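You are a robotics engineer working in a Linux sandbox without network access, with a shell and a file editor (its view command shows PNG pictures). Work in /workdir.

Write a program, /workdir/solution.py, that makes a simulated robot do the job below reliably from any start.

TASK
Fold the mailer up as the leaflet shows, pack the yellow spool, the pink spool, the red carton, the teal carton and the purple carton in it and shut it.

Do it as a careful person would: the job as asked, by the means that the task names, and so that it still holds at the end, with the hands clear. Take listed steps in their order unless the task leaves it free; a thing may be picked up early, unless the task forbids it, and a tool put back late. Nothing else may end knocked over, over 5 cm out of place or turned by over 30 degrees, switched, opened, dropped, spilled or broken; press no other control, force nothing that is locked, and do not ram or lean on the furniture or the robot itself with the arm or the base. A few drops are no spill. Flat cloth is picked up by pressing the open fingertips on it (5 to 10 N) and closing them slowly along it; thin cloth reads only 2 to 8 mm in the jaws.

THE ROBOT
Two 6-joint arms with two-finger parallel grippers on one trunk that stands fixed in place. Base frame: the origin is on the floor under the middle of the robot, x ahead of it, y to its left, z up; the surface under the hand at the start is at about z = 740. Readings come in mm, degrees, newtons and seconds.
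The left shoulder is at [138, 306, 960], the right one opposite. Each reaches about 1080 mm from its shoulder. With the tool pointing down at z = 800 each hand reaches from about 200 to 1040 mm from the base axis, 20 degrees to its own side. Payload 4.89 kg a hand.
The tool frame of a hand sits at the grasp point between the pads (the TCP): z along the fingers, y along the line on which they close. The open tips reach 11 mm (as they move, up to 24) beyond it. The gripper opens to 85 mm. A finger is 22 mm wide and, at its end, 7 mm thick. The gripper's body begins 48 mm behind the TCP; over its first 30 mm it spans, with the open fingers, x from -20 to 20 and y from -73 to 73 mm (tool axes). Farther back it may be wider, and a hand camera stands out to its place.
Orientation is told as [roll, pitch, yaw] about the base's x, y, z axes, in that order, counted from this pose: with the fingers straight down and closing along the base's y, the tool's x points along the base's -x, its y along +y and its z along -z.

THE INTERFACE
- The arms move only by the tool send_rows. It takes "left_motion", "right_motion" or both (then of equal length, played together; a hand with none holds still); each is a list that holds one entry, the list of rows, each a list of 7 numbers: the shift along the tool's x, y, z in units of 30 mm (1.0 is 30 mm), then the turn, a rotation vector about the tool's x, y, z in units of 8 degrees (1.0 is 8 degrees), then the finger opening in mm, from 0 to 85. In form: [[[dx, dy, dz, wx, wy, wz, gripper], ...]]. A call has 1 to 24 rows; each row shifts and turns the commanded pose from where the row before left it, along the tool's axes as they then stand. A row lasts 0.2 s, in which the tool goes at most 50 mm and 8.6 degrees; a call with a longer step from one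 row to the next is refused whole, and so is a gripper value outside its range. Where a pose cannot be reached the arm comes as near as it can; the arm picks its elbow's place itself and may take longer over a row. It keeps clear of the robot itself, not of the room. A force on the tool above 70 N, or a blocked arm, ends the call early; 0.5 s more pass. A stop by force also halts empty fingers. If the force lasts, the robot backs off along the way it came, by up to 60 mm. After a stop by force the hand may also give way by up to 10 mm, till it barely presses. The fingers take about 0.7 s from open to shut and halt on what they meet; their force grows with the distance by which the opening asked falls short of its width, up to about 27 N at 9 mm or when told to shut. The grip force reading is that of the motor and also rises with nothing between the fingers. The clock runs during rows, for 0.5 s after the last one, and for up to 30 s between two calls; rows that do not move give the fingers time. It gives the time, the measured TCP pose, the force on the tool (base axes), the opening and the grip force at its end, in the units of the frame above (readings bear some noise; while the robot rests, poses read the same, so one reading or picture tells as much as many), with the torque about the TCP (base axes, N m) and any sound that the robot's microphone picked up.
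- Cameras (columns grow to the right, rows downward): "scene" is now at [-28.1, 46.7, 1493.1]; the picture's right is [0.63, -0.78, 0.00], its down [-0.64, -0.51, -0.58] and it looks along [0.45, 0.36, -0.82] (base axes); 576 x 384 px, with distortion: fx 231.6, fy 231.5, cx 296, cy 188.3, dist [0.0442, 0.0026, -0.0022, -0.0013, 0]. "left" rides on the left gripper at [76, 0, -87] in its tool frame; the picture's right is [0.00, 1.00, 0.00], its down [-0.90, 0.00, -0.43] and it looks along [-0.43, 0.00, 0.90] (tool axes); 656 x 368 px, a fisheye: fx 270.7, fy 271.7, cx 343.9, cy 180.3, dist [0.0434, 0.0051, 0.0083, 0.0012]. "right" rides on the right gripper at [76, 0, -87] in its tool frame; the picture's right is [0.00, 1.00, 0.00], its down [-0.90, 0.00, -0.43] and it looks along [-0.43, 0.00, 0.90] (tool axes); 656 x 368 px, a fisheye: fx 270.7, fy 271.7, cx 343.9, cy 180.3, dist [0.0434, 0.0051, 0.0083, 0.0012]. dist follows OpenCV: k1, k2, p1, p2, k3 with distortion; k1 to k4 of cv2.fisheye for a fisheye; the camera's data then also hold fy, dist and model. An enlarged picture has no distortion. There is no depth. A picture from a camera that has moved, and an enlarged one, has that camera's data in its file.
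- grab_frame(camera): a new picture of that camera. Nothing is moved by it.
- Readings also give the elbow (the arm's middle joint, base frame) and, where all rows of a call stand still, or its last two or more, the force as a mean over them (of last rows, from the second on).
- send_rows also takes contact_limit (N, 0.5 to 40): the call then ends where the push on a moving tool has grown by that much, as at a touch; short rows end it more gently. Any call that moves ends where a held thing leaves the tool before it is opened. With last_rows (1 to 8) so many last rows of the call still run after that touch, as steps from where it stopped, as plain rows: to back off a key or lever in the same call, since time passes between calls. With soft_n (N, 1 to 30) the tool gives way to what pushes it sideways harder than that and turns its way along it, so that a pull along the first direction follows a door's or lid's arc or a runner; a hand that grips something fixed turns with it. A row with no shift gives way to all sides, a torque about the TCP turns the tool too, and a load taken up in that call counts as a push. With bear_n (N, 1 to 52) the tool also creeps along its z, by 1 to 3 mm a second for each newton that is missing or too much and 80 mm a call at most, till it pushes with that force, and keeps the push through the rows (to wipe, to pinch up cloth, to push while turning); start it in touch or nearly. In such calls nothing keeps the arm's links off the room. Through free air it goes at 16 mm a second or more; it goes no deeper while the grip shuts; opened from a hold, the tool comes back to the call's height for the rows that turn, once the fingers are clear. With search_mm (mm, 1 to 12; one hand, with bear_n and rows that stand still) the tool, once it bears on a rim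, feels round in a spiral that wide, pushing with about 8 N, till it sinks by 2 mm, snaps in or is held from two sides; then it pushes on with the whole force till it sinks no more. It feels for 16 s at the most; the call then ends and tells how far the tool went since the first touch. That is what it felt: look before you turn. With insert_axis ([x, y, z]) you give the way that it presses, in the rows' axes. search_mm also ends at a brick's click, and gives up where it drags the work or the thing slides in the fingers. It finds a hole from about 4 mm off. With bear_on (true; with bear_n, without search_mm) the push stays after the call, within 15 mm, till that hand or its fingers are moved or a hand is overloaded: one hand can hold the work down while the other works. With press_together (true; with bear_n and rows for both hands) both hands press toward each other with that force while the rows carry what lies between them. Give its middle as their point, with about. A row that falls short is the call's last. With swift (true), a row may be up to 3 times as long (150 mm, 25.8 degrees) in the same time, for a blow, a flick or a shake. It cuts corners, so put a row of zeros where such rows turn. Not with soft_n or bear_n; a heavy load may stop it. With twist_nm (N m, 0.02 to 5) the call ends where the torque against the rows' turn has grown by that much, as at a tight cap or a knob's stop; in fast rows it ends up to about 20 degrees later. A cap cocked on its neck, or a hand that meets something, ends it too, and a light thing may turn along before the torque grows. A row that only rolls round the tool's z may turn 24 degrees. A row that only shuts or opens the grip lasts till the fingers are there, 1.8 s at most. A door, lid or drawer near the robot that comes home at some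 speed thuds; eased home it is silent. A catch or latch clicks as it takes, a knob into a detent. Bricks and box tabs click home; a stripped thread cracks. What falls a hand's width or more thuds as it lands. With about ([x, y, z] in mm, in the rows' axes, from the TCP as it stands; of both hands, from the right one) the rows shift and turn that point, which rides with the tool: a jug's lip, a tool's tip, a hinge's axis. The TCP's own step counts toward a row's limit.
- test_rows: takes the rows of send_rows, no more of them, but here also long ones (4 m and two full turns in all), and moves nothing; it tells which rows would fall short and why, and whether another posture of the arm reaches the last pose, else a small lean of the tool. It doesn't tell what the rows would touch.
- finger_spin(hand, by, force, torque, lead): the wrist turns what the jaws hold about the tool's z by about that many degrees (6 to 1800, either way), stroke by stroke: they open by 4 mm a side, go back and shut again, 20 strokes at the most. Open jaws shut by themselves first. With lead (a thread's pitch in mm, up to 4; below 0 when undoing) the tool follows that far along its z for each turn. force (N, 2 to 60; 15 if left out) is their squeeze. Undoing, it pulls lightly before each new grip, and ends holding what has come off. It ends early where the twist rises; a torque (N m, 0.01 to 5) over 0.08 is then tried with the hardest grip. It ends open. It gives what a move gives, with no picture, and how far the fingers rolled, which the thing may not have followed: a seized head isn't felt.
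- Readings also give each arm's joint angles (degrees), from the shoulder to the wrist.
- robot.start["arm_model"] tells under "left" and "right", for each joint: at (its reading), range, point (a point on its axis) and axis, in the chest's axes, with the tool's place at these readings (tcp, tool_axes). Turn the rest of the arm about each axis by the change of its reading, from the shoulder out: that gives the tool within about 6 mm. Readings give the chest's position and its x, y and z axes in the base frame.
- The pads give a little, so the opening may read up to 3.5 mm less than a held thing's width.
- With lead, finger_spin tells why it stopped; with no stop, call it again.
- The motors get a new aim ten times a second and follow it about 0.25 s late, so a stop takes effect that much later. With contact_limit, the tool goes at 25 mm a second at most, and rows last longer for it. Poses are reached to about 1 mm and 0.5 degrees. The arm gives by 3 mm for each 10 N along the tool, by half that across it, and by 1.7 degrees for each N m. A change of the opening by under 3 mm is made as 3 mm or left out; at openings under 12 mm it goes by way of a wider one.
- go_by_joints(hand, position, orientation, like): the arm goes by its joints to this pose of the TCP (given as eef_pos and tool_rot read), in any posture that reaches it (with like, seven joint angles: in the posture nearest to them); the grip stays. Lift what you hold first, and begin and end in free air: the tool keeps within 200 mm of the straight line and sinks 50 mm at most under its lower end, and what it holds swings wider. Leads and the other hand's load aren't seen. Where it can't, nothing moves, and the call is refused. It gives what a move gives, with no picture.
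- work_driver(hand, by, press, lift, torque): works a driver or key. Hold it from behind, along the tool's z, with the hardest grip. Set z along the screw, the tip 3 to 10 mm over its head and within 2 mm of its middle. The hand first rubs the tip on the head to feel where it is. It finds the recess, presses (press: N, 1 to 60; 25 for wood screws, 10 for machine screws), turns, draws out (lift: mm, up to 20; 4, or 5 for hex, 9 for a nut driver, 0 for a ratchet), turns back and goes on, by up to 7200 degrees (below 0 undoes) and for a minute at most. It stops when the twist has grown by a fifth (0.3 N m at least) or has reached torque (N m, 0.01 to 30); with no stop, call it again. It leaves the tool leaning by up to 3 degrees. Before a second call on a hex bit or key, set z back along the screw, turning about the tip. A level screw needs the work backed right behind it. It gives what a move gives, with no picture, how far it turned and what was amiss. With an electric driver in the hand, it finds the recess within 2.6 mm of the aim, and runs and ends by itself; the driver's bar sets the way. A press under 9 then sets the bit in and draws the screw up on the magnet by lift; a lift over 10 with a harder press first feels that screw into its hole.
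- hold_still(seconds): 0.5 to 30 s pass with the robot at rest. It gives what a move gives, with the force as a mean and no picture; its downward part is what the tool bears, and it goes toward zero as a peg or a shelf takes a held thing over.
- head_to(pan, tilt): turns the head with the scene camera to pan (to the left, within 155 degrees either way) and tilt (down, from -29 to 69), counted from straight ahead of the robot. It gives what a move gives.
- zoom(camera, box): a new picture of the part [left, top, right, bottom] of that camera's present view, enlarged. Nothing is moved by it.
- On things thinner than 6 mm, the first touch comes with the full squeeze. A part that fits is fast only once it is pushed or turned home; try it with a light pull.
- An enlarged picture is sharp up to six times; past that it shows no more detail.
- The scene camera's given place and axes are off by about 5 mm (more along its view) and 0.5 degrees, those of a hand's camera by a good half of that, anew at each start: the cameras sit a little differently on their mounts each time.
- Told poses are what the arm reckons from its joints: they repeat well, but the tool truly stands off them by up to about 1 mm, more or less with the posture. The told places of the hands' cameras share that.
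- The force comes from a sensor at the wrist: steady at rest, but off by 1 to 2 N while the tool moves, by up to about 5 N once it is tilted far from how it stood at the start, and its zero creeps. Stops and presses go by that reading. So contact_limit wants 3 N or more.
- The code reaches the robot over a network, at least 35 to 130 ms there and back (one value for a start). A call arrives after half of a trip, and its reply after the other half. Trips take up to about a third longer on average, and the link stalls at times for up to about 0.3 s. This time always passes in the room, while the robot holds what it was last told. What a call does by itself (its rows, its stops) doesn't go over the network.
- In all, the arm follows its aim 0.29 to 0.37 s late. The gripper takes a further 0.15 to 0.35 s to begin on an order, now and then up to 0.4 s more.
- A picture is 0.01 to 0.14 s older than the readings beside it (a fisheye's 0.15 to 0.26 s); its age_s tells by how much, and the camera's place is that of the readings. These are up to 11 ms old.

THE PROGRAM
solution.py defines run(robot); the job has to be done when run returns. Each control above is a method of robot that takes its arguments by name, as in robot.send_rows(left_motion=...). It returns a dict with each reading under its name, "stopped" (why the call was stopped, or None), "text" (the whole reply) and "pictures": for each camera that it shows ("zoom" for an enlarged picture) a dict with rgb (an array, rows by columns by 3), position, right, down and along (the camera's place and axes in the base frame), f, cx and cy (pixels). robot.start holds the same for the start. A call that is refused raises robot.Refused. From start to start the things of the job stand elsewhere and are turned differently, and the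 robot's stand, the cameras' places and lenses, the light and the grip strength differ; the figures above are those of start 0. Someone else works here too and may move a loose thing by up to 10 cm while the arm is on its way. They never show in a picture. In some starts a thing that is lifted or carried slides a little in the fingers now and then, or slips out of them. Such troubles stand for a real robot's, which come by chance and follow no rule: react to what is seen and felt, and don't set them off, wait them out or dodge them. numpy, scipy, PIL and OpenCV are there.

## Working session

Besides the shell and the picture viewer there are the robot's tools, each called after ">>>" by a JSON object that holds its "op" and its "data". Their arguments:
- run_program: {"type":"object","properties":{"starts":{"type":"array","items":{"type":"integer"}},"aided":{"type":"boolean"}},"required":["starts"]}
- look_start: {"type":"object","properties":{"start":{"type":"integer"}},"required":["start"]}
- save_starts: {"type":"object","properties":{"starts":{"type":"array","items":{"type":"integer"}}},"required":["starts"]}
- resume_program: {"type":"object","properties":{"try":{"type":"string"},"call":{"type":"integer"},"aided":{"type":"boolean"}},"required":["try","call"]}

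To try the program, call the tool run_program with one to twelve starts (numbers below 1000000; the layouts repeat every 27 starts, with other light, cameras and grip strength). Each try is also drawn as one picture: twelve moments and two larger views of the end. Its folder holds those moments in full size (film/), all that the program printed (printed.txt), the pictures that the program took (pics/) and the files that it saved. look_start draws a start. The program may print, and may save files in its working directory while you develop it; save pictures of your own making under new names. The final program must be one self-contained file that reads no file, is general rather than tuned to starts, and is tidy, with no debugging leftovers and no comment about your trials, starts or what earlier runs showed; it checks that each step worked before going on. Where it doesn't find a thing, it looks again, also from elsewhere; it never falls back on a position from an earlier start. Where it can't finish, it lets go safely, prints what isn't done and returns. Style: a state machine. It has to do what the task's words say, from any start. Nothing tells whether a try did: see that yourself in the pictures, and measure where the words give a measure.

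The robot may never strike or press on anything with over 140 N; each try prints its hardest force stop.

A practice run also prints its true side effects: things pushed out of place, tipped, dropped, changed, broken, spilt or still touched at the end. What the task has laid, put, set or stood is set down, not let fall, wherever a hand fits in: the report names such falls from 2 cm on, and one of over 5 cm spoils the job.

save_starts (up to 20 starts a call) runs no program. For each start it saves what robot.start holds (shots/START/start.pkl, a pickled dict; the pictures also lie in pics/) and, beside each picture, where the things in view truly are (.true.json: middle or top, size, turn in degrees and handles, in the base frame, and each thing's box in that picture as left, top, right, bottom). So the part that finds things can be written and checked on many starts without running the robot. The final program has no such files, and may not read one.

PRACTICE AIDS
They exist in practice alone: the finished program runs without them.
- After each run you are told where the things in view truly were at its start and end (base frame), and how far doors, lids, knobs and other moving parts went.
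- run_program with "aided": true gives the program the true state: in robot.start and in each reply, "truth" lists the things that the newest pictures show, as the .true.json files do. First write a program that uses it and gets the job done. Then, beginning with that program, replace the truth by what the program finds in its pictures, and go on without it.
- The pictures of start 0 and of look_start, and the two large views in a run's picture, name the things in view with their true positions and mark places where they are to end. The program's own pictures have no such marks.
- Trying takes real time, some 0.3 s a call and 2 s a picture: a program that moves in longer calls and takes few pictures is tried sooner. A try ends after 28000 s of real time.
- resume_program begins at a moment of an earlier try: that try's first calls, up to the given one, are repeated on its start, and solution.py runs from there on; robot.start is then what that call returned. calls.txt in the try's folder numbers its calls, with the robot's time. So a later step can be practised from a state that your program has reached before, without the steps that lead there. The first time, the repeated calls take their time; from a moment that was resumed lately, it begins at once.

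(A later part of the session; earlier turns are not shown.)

View /tmp/mA.png

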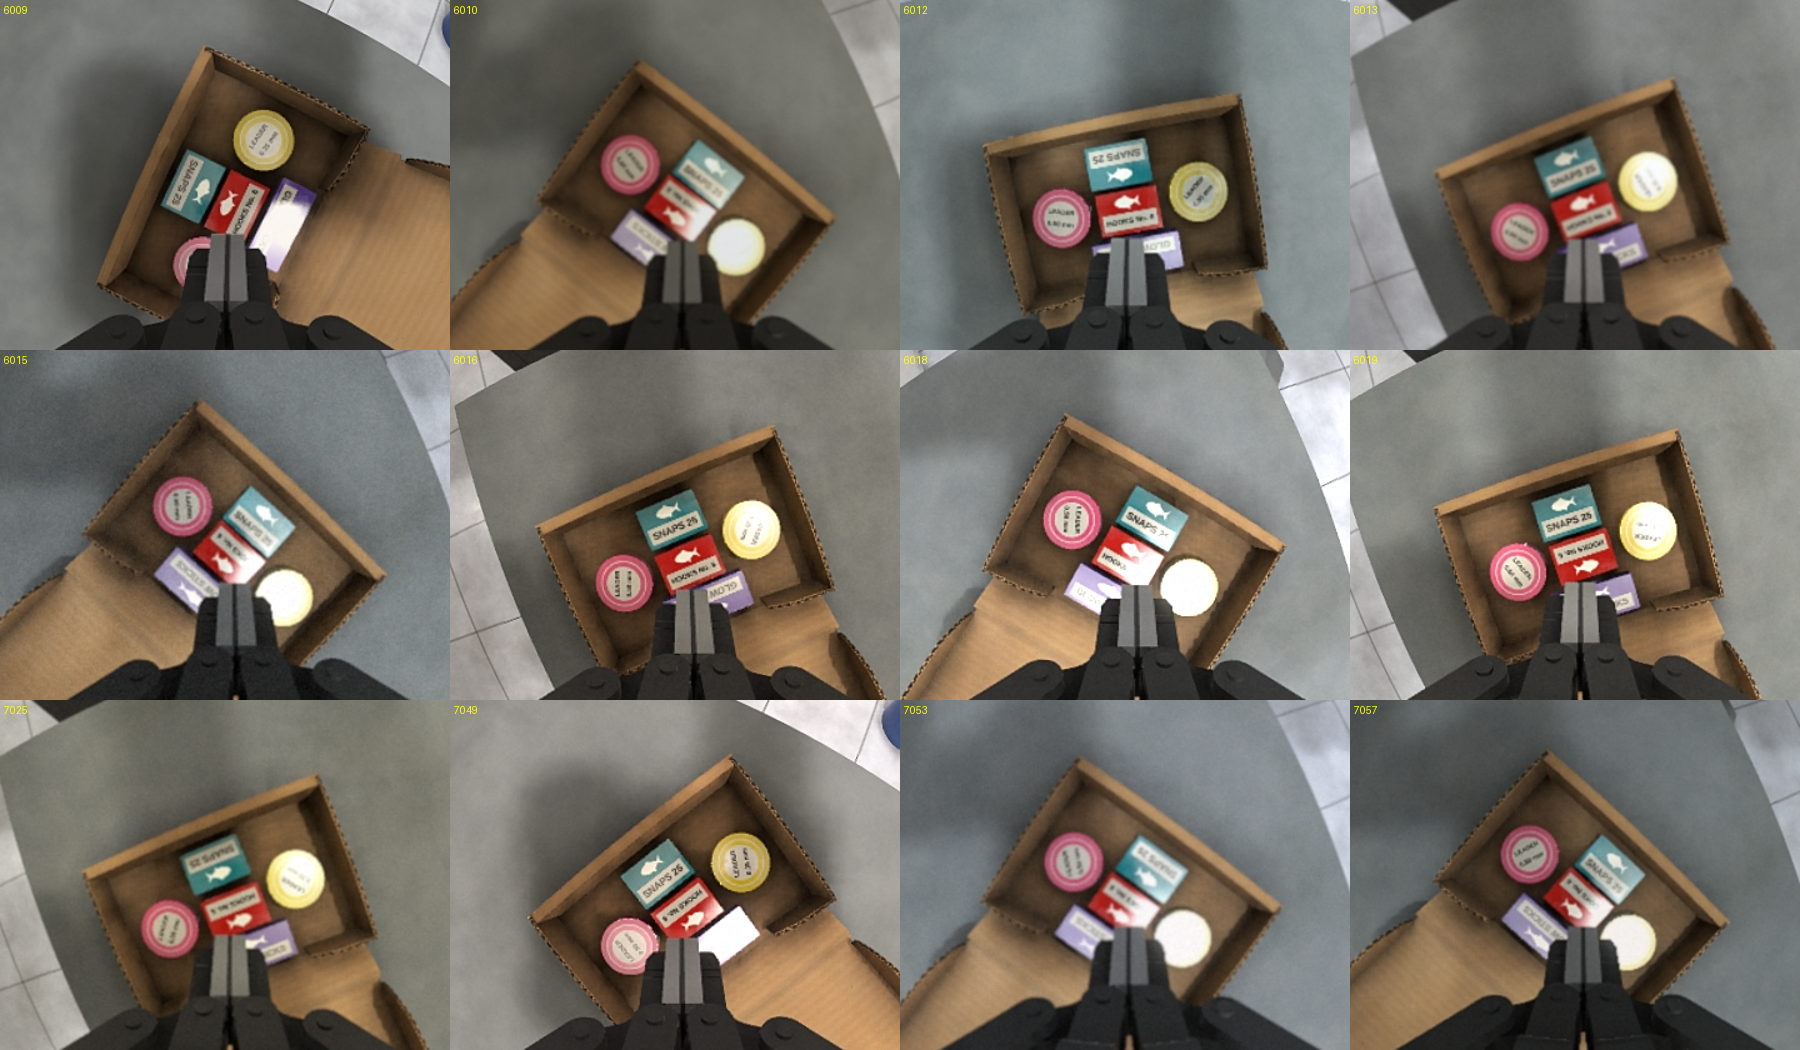

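View /tmp/mB.png

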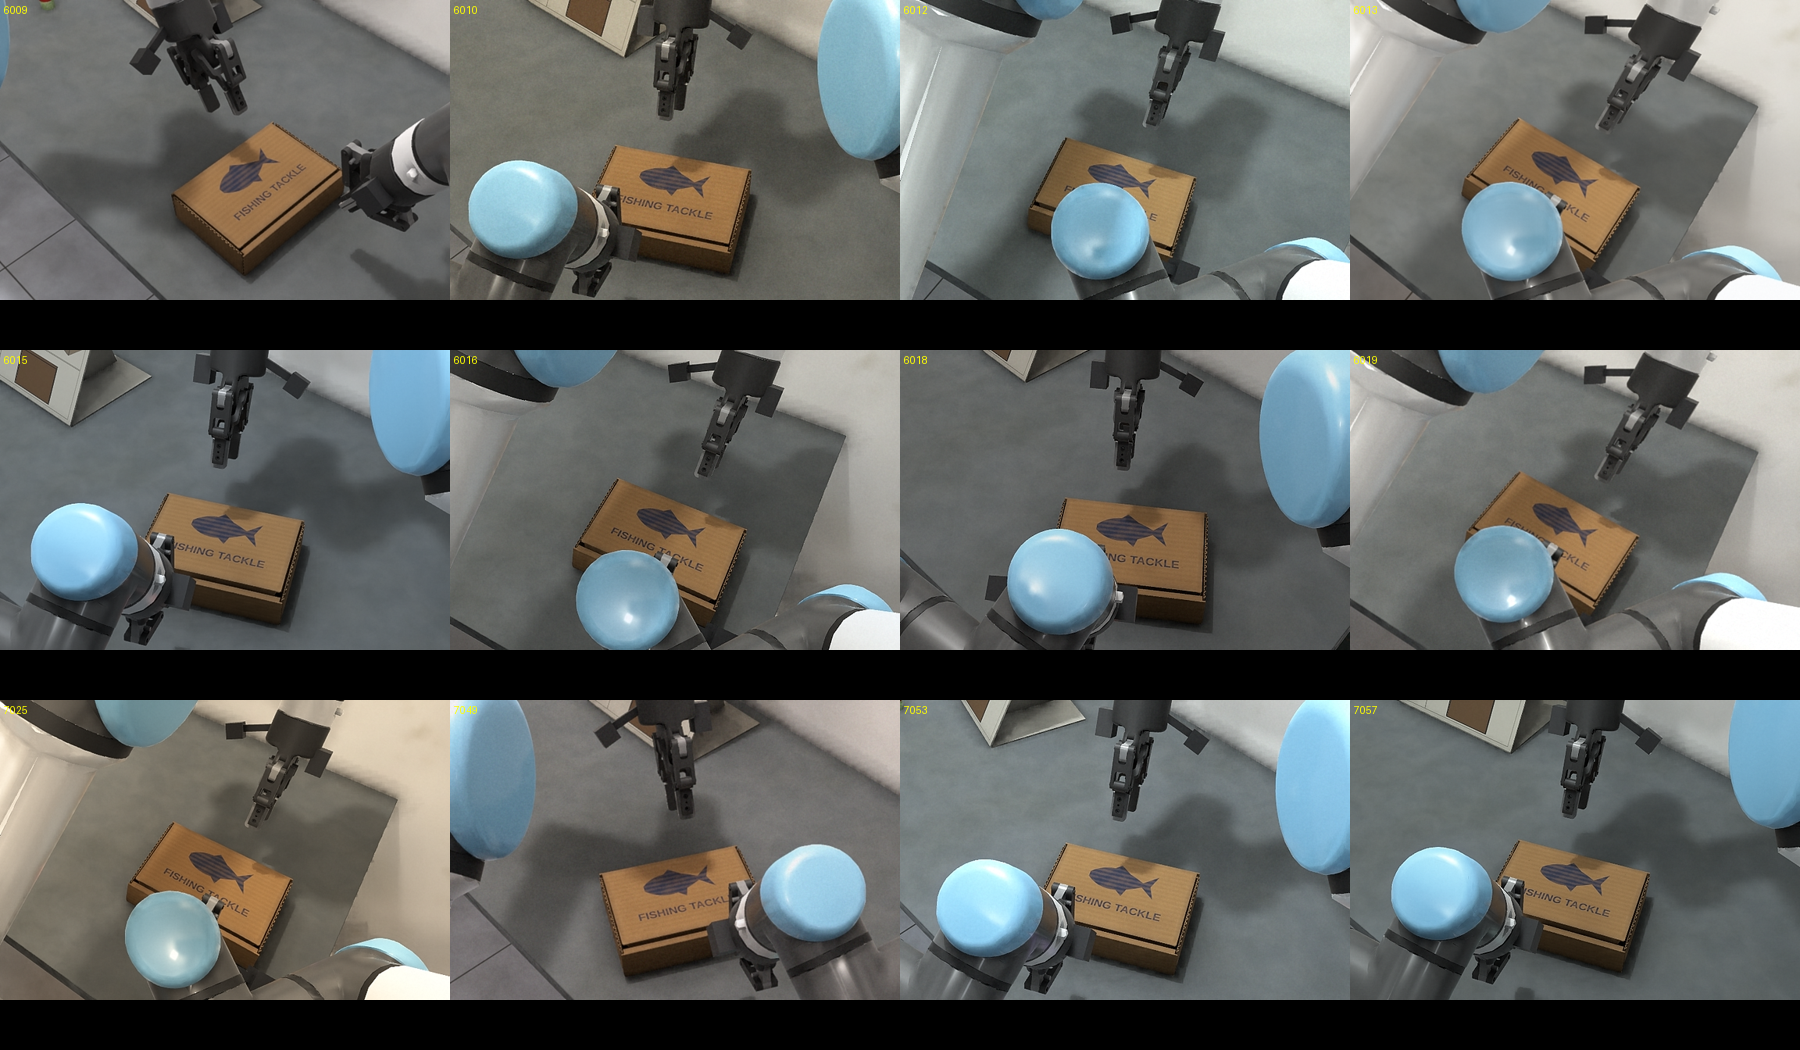

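```bash
cd /workdir && ls; ls /tmp/*leaf* dev/*leaf* 2>/dev/null; find . -iname "*leaf*" | head; ls runs | head -30; sed -n 1,20p solution.py
```

```text
__pycache__
dev
pics
runs
shots
solution.py
src
start0
003_start14
004_start14
005_start14
006_start14
007_start14
008_start14
009_start14
010_start14
011_start14
012_start14
013_start14
014_start14
015_start14
016_start14
017_start14
018_start14
019_start14
020_start14
021_start14
022_start14
023_start14
024_start14
025_start14
026_start14
027_start14
028_start14
029_start14
030_start14
031_start14
032_start14
"""Folds a card mailer, packs five things into it and shuts it.

Lengths are in mm, angles in degrees, forces in N. The mailer's own frame has its origin on the bench
under the middle of the base panel, x to the mailer's right and y toward the lid.
"""
import collections
import contextlib
import enum
import itertools
import math
import operator
import re

import cv2
import numpy as np
from scipy import ndimage, optimize
from scipy.spatial import cKDTree
from scipy.spatial.transform import Rotation

BENCH_Z = 740.0
```

```bash
cd /workdir; ls pics | head; ls runs/003_start14/pics runs/004_start14/pics | head -40; ls runs | wc -l; ls -d runs/00[0-2]* 2>/dev/null
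```

```text
runs/003_start14/pics:
000_left.json
000_left.png
000_right.json
000_right.png
000_scene.json
000_scene.png
002_scene.json
002_scene.png
005_scene.json
005_scene.png
006_zoom.json
006_zoom.png
008_zoom.json
008_zoom.png

runs/004_start14/pics:
000_left.json
000_left.png
000_right.json
000_right.png
000_scene.json
000_scene.png
002_left.json
002_left.png
003_zoom.json
003_zoom.png
005_zoom.json
005_zoom.png
008_zoom.json
008_zoom.png
012_right.json
012_right.png
013_zoom.json
013_zoom.png
015_right.json
015_right.png
016_zoom.json
016_zoom.png
018_right.json
209
```

```bash
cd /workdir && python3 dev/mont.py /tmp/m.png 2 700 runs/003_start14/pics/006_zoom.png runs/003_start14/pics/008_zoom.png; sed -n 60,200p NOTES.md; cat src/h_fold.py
```

```text
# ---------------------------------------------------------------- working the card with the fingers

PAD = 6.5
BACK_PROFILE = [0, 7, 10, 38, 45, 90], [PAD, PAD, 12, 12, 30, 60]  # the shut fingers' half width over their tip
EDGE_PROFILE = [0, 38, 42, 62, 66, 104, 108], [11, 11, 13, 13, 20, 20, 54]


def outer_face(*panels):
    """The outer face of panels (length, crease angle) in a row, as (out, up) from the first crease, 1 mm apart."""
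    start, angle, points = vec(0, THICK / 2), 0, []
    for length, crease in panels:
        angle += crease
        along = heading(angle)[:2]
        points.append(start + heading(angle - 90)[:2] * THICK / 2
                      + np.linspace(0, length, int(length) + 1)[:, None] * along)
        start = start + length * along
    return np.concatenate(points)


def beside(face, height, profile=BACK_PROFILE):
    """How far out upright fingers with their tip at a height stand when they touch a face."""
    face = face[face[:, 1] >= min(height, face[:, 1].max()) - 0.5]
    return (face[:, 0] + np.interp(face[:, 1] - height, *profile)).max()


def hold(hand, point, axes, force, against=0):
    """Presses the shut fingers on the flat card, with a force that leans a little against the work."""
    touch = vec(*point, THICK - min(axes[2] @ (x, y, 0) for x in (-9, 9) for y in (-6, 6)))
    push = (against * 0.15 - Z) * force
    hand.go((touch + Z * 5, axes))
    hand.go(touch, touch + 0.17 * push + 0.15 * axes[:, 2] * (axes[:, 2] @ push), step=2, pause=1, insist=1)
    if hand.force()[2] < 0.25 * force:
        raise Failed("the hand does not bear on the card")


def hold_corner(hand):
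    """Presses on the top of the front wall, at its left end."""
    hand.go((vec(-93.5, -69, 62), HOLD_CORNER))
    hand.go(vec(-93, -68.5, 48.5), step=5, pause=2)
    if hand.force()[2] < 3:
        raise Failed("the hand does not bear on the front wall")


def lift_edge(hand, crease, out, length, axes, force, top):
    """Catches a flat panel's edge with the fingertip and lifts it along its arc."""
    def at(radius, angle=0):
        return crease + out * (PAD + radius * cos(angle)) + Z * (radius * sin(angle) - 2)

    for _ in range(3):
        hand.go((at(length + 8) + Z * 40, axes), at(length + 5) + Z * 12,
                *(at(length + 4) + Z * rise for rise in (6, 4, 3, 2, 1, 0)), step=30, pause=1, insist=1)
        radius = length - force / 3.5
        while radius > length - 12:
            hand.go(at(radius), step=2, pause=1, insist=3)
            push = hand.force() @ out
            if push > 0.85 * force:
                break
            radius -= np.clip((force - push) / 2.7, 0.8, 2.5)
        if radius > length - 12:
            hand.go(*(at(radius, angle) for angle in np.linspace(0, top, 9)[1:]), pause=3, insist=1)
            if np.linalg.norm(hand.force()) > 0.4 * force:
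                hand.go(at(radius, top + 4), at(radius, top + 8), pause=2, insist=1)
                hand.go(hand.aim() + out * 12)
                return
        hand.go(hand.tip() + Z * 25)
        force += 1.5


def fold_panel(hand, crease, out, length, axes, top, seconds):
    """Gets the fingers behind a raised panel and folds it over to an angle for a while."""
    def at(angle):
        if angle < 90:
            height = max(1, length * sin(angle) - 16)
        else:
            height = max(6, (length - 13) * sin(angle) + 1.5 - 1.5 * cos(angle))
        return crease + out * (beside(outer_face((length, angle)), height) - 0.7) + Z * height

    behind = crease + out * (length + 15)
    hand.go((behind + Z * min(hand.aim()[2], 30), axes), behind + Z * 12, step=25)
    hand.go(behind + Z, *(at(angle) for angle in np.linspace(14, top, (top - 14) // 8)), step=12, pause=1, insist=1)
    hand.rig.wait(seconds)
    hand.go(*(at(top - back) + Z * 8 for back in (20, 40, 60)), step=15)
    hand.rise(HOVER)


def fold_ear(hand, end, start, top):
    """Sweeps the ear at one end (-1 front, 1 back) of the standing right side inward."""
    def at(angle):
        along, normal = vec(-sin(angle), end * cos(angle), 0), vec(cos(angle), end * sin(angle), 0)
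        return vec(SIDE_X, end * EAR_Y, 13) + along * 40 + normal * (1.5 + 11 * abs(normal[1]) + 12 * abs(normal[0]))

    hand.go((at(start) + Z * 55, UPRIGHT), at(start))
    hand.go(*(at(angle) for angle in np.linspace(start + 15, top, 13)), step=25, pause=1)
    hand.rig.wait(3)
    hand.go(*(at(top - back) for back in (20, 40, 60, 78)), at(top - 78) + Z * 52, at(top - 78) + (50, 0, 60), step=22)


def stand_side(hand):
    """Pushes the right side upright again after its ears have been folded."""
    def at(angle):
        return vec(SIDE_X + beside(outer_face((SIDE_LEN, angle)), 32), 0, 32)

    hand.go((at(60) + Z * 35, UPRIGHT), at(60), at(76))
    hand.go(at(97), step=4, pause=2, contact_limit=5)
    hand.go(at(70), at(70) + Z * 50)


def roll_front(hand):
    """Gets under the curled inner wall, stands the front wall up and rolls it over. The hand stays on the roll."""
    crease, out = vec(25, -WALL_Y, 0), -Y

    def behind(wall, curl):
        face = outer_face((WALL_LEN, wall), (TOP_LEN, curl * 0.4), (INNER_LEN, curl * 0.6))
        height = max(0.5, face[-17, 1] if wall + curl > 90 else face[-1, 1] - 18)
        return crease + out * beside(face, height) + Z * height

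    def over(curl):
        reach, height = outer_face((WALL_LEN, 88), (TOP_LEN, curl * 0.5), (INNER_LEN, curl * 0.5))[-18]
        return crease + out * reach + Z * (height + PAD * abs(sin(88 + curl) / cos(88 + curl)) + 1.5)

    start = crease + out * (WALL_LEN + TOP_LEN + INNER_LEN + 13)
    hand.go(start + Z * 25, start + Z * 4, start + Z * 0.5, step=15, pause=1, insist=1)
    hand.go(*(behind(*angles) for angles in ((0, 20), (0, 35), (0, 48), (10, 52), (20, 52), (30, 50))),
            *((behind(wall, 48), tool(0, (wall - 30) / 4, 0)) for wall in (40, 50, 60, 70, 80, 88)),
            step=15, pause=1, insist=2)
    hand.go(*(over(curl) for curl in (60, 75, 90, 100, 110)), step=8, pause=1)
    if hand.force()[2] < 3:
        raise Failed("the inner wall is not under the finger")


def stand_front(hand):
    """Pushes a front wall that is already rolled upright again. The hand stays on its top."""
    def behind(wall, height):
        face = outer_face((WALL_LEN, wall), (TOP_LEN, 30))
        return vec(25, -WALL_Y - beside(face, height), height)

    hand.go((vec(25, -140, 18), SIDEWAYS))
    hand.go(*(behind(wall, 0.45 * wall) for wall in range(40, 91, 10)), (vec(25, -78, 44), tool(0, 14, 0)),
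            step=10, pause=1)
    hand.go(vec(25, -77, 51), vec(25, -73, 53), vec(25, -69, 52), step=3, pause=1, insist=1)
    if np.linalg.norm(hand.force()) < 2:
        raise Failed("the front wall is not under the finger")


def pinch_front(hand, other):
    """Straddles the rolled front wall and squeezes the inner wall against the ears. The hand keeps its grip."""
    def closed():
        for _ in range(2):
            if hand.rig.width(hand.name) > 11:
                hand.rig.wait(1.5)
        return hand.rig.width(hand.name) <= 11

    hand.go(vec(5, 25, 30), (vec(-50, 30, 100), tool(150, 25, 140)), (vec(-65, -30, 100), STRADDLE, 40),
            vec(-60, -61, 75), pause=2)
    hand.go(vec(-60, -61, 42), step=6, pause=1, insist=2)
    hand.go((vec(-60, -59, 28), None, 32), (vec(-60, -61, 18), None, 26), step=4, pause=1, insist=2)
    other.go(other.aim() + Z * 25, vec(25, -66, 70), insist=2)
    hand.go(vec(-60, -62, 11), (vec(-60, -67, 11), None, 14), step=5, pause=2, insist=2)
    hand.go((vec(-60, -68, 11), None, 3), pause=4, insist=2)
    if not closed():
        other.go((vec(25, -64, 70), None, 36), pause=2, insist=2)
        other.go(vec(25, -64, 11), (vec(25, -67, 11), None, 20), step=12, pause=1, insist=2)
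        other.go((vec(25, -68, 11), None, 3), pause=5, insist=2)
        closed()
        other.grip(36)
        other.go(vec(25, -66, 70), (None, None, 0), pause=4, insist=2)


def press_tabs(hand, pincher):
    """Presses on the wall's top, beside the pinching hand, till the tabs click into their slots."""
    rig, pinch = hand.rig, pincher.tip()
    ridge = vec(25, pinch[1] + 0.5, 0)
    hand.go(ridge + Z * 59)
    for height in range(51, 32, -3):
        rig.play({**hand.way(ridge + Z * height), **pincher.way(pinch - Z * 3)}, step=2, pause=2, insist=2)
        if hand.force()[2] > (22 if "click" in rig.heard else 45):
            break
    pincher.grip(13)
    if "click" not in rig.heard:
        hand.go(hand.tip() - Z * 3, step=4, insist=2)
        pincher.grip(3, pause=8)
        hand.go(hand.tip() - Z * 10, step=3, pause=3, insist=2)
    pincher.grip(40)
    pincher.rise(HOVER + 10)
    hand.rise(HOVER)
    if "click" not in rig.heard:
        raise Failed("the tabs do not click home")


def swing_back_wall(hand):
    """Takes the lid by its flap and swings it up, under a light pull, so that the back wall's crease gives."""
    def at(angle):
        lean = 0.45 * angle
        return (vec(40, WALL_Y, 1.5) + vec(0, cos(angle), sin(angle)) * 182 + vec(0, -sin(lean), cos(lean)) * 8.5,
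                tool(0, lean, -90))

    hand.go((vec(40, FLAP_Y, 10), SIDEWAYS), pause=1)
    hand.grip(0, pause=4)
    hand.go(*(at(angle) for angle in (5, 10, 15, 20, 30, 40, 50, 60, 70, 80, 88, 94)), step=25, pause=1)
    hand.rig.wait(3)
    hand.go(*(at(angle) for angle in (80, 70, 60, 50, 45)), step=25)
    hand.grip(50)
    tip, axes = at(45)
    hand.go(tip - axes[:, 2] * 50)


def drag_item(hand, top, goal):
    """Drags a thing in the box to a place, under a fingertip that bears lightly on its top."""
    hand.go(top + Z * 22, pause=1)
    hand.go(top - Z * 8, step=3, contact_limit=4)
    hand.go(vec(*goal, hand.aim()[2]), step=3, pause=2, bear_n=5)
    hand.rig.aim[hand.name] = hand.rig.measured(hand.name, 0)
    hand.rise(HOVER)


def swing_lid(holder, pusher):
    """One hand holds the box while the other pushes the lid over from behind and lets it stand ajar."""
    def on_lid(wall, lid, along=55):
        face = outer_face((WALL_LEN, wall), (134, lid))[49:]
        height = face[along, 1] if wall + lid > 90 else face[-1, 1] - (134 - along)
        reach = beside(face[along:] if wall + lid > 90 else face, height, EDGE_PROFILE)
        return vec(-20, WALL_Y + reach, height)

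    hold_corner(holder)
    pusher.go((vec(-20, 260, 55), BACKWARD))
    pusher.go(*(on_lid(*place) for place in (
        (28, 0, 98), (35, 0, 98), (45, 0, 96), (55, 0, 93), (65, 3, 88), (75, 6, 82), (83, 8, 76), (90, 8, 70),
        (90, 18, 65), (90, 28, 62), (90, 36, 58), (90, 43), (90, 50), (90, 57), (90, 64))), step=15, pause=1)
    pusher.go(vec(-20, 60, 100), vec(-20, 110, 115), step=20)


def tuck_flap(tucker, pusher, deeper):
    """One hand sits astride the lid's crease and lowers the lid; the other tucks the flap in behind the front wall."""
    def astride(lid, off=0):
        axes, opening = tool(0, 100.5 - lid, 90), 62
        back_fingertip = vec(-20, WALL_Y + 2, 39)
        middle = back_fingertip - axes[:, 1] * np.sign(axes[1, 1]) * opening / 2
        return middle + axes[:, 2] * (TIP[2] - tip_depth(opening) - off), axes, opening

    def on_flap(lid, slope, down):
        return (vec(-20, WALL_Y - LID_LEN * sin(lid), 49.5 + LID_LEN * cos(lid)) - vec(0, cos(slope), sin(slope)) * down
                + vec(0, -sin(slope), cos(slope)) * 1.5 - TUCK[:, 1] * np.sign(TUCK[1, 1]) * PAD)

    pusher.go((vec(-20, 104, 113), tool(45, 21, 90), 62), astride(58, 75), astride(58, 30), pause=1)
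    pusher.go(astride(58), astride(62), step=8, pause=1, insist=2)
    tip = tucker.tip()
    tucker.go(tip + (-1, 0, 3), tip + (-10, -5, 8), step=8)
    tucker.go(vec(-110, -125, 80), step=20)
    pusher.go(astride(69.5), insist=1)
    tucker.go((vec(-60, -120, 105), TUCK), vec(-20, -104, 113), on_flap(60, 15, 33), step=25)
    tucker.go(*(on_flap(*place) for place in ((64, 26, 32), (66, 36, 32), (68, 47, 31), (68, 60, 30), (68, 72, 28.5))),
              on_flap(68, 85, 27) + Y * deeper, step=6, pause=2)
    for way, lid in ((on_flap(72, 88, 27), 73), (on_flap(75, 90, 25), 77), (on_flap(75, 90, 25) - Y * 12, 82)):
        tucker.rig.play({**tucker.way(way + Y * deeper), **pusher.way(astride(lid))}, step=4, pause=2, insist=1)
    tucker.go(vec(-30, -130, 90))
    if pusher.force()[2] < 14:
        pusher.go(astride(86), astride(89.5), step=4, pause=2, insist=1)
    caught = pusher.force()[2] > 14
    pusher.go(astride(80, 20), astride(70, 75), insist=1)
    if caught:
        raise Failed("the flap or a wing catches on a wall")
```

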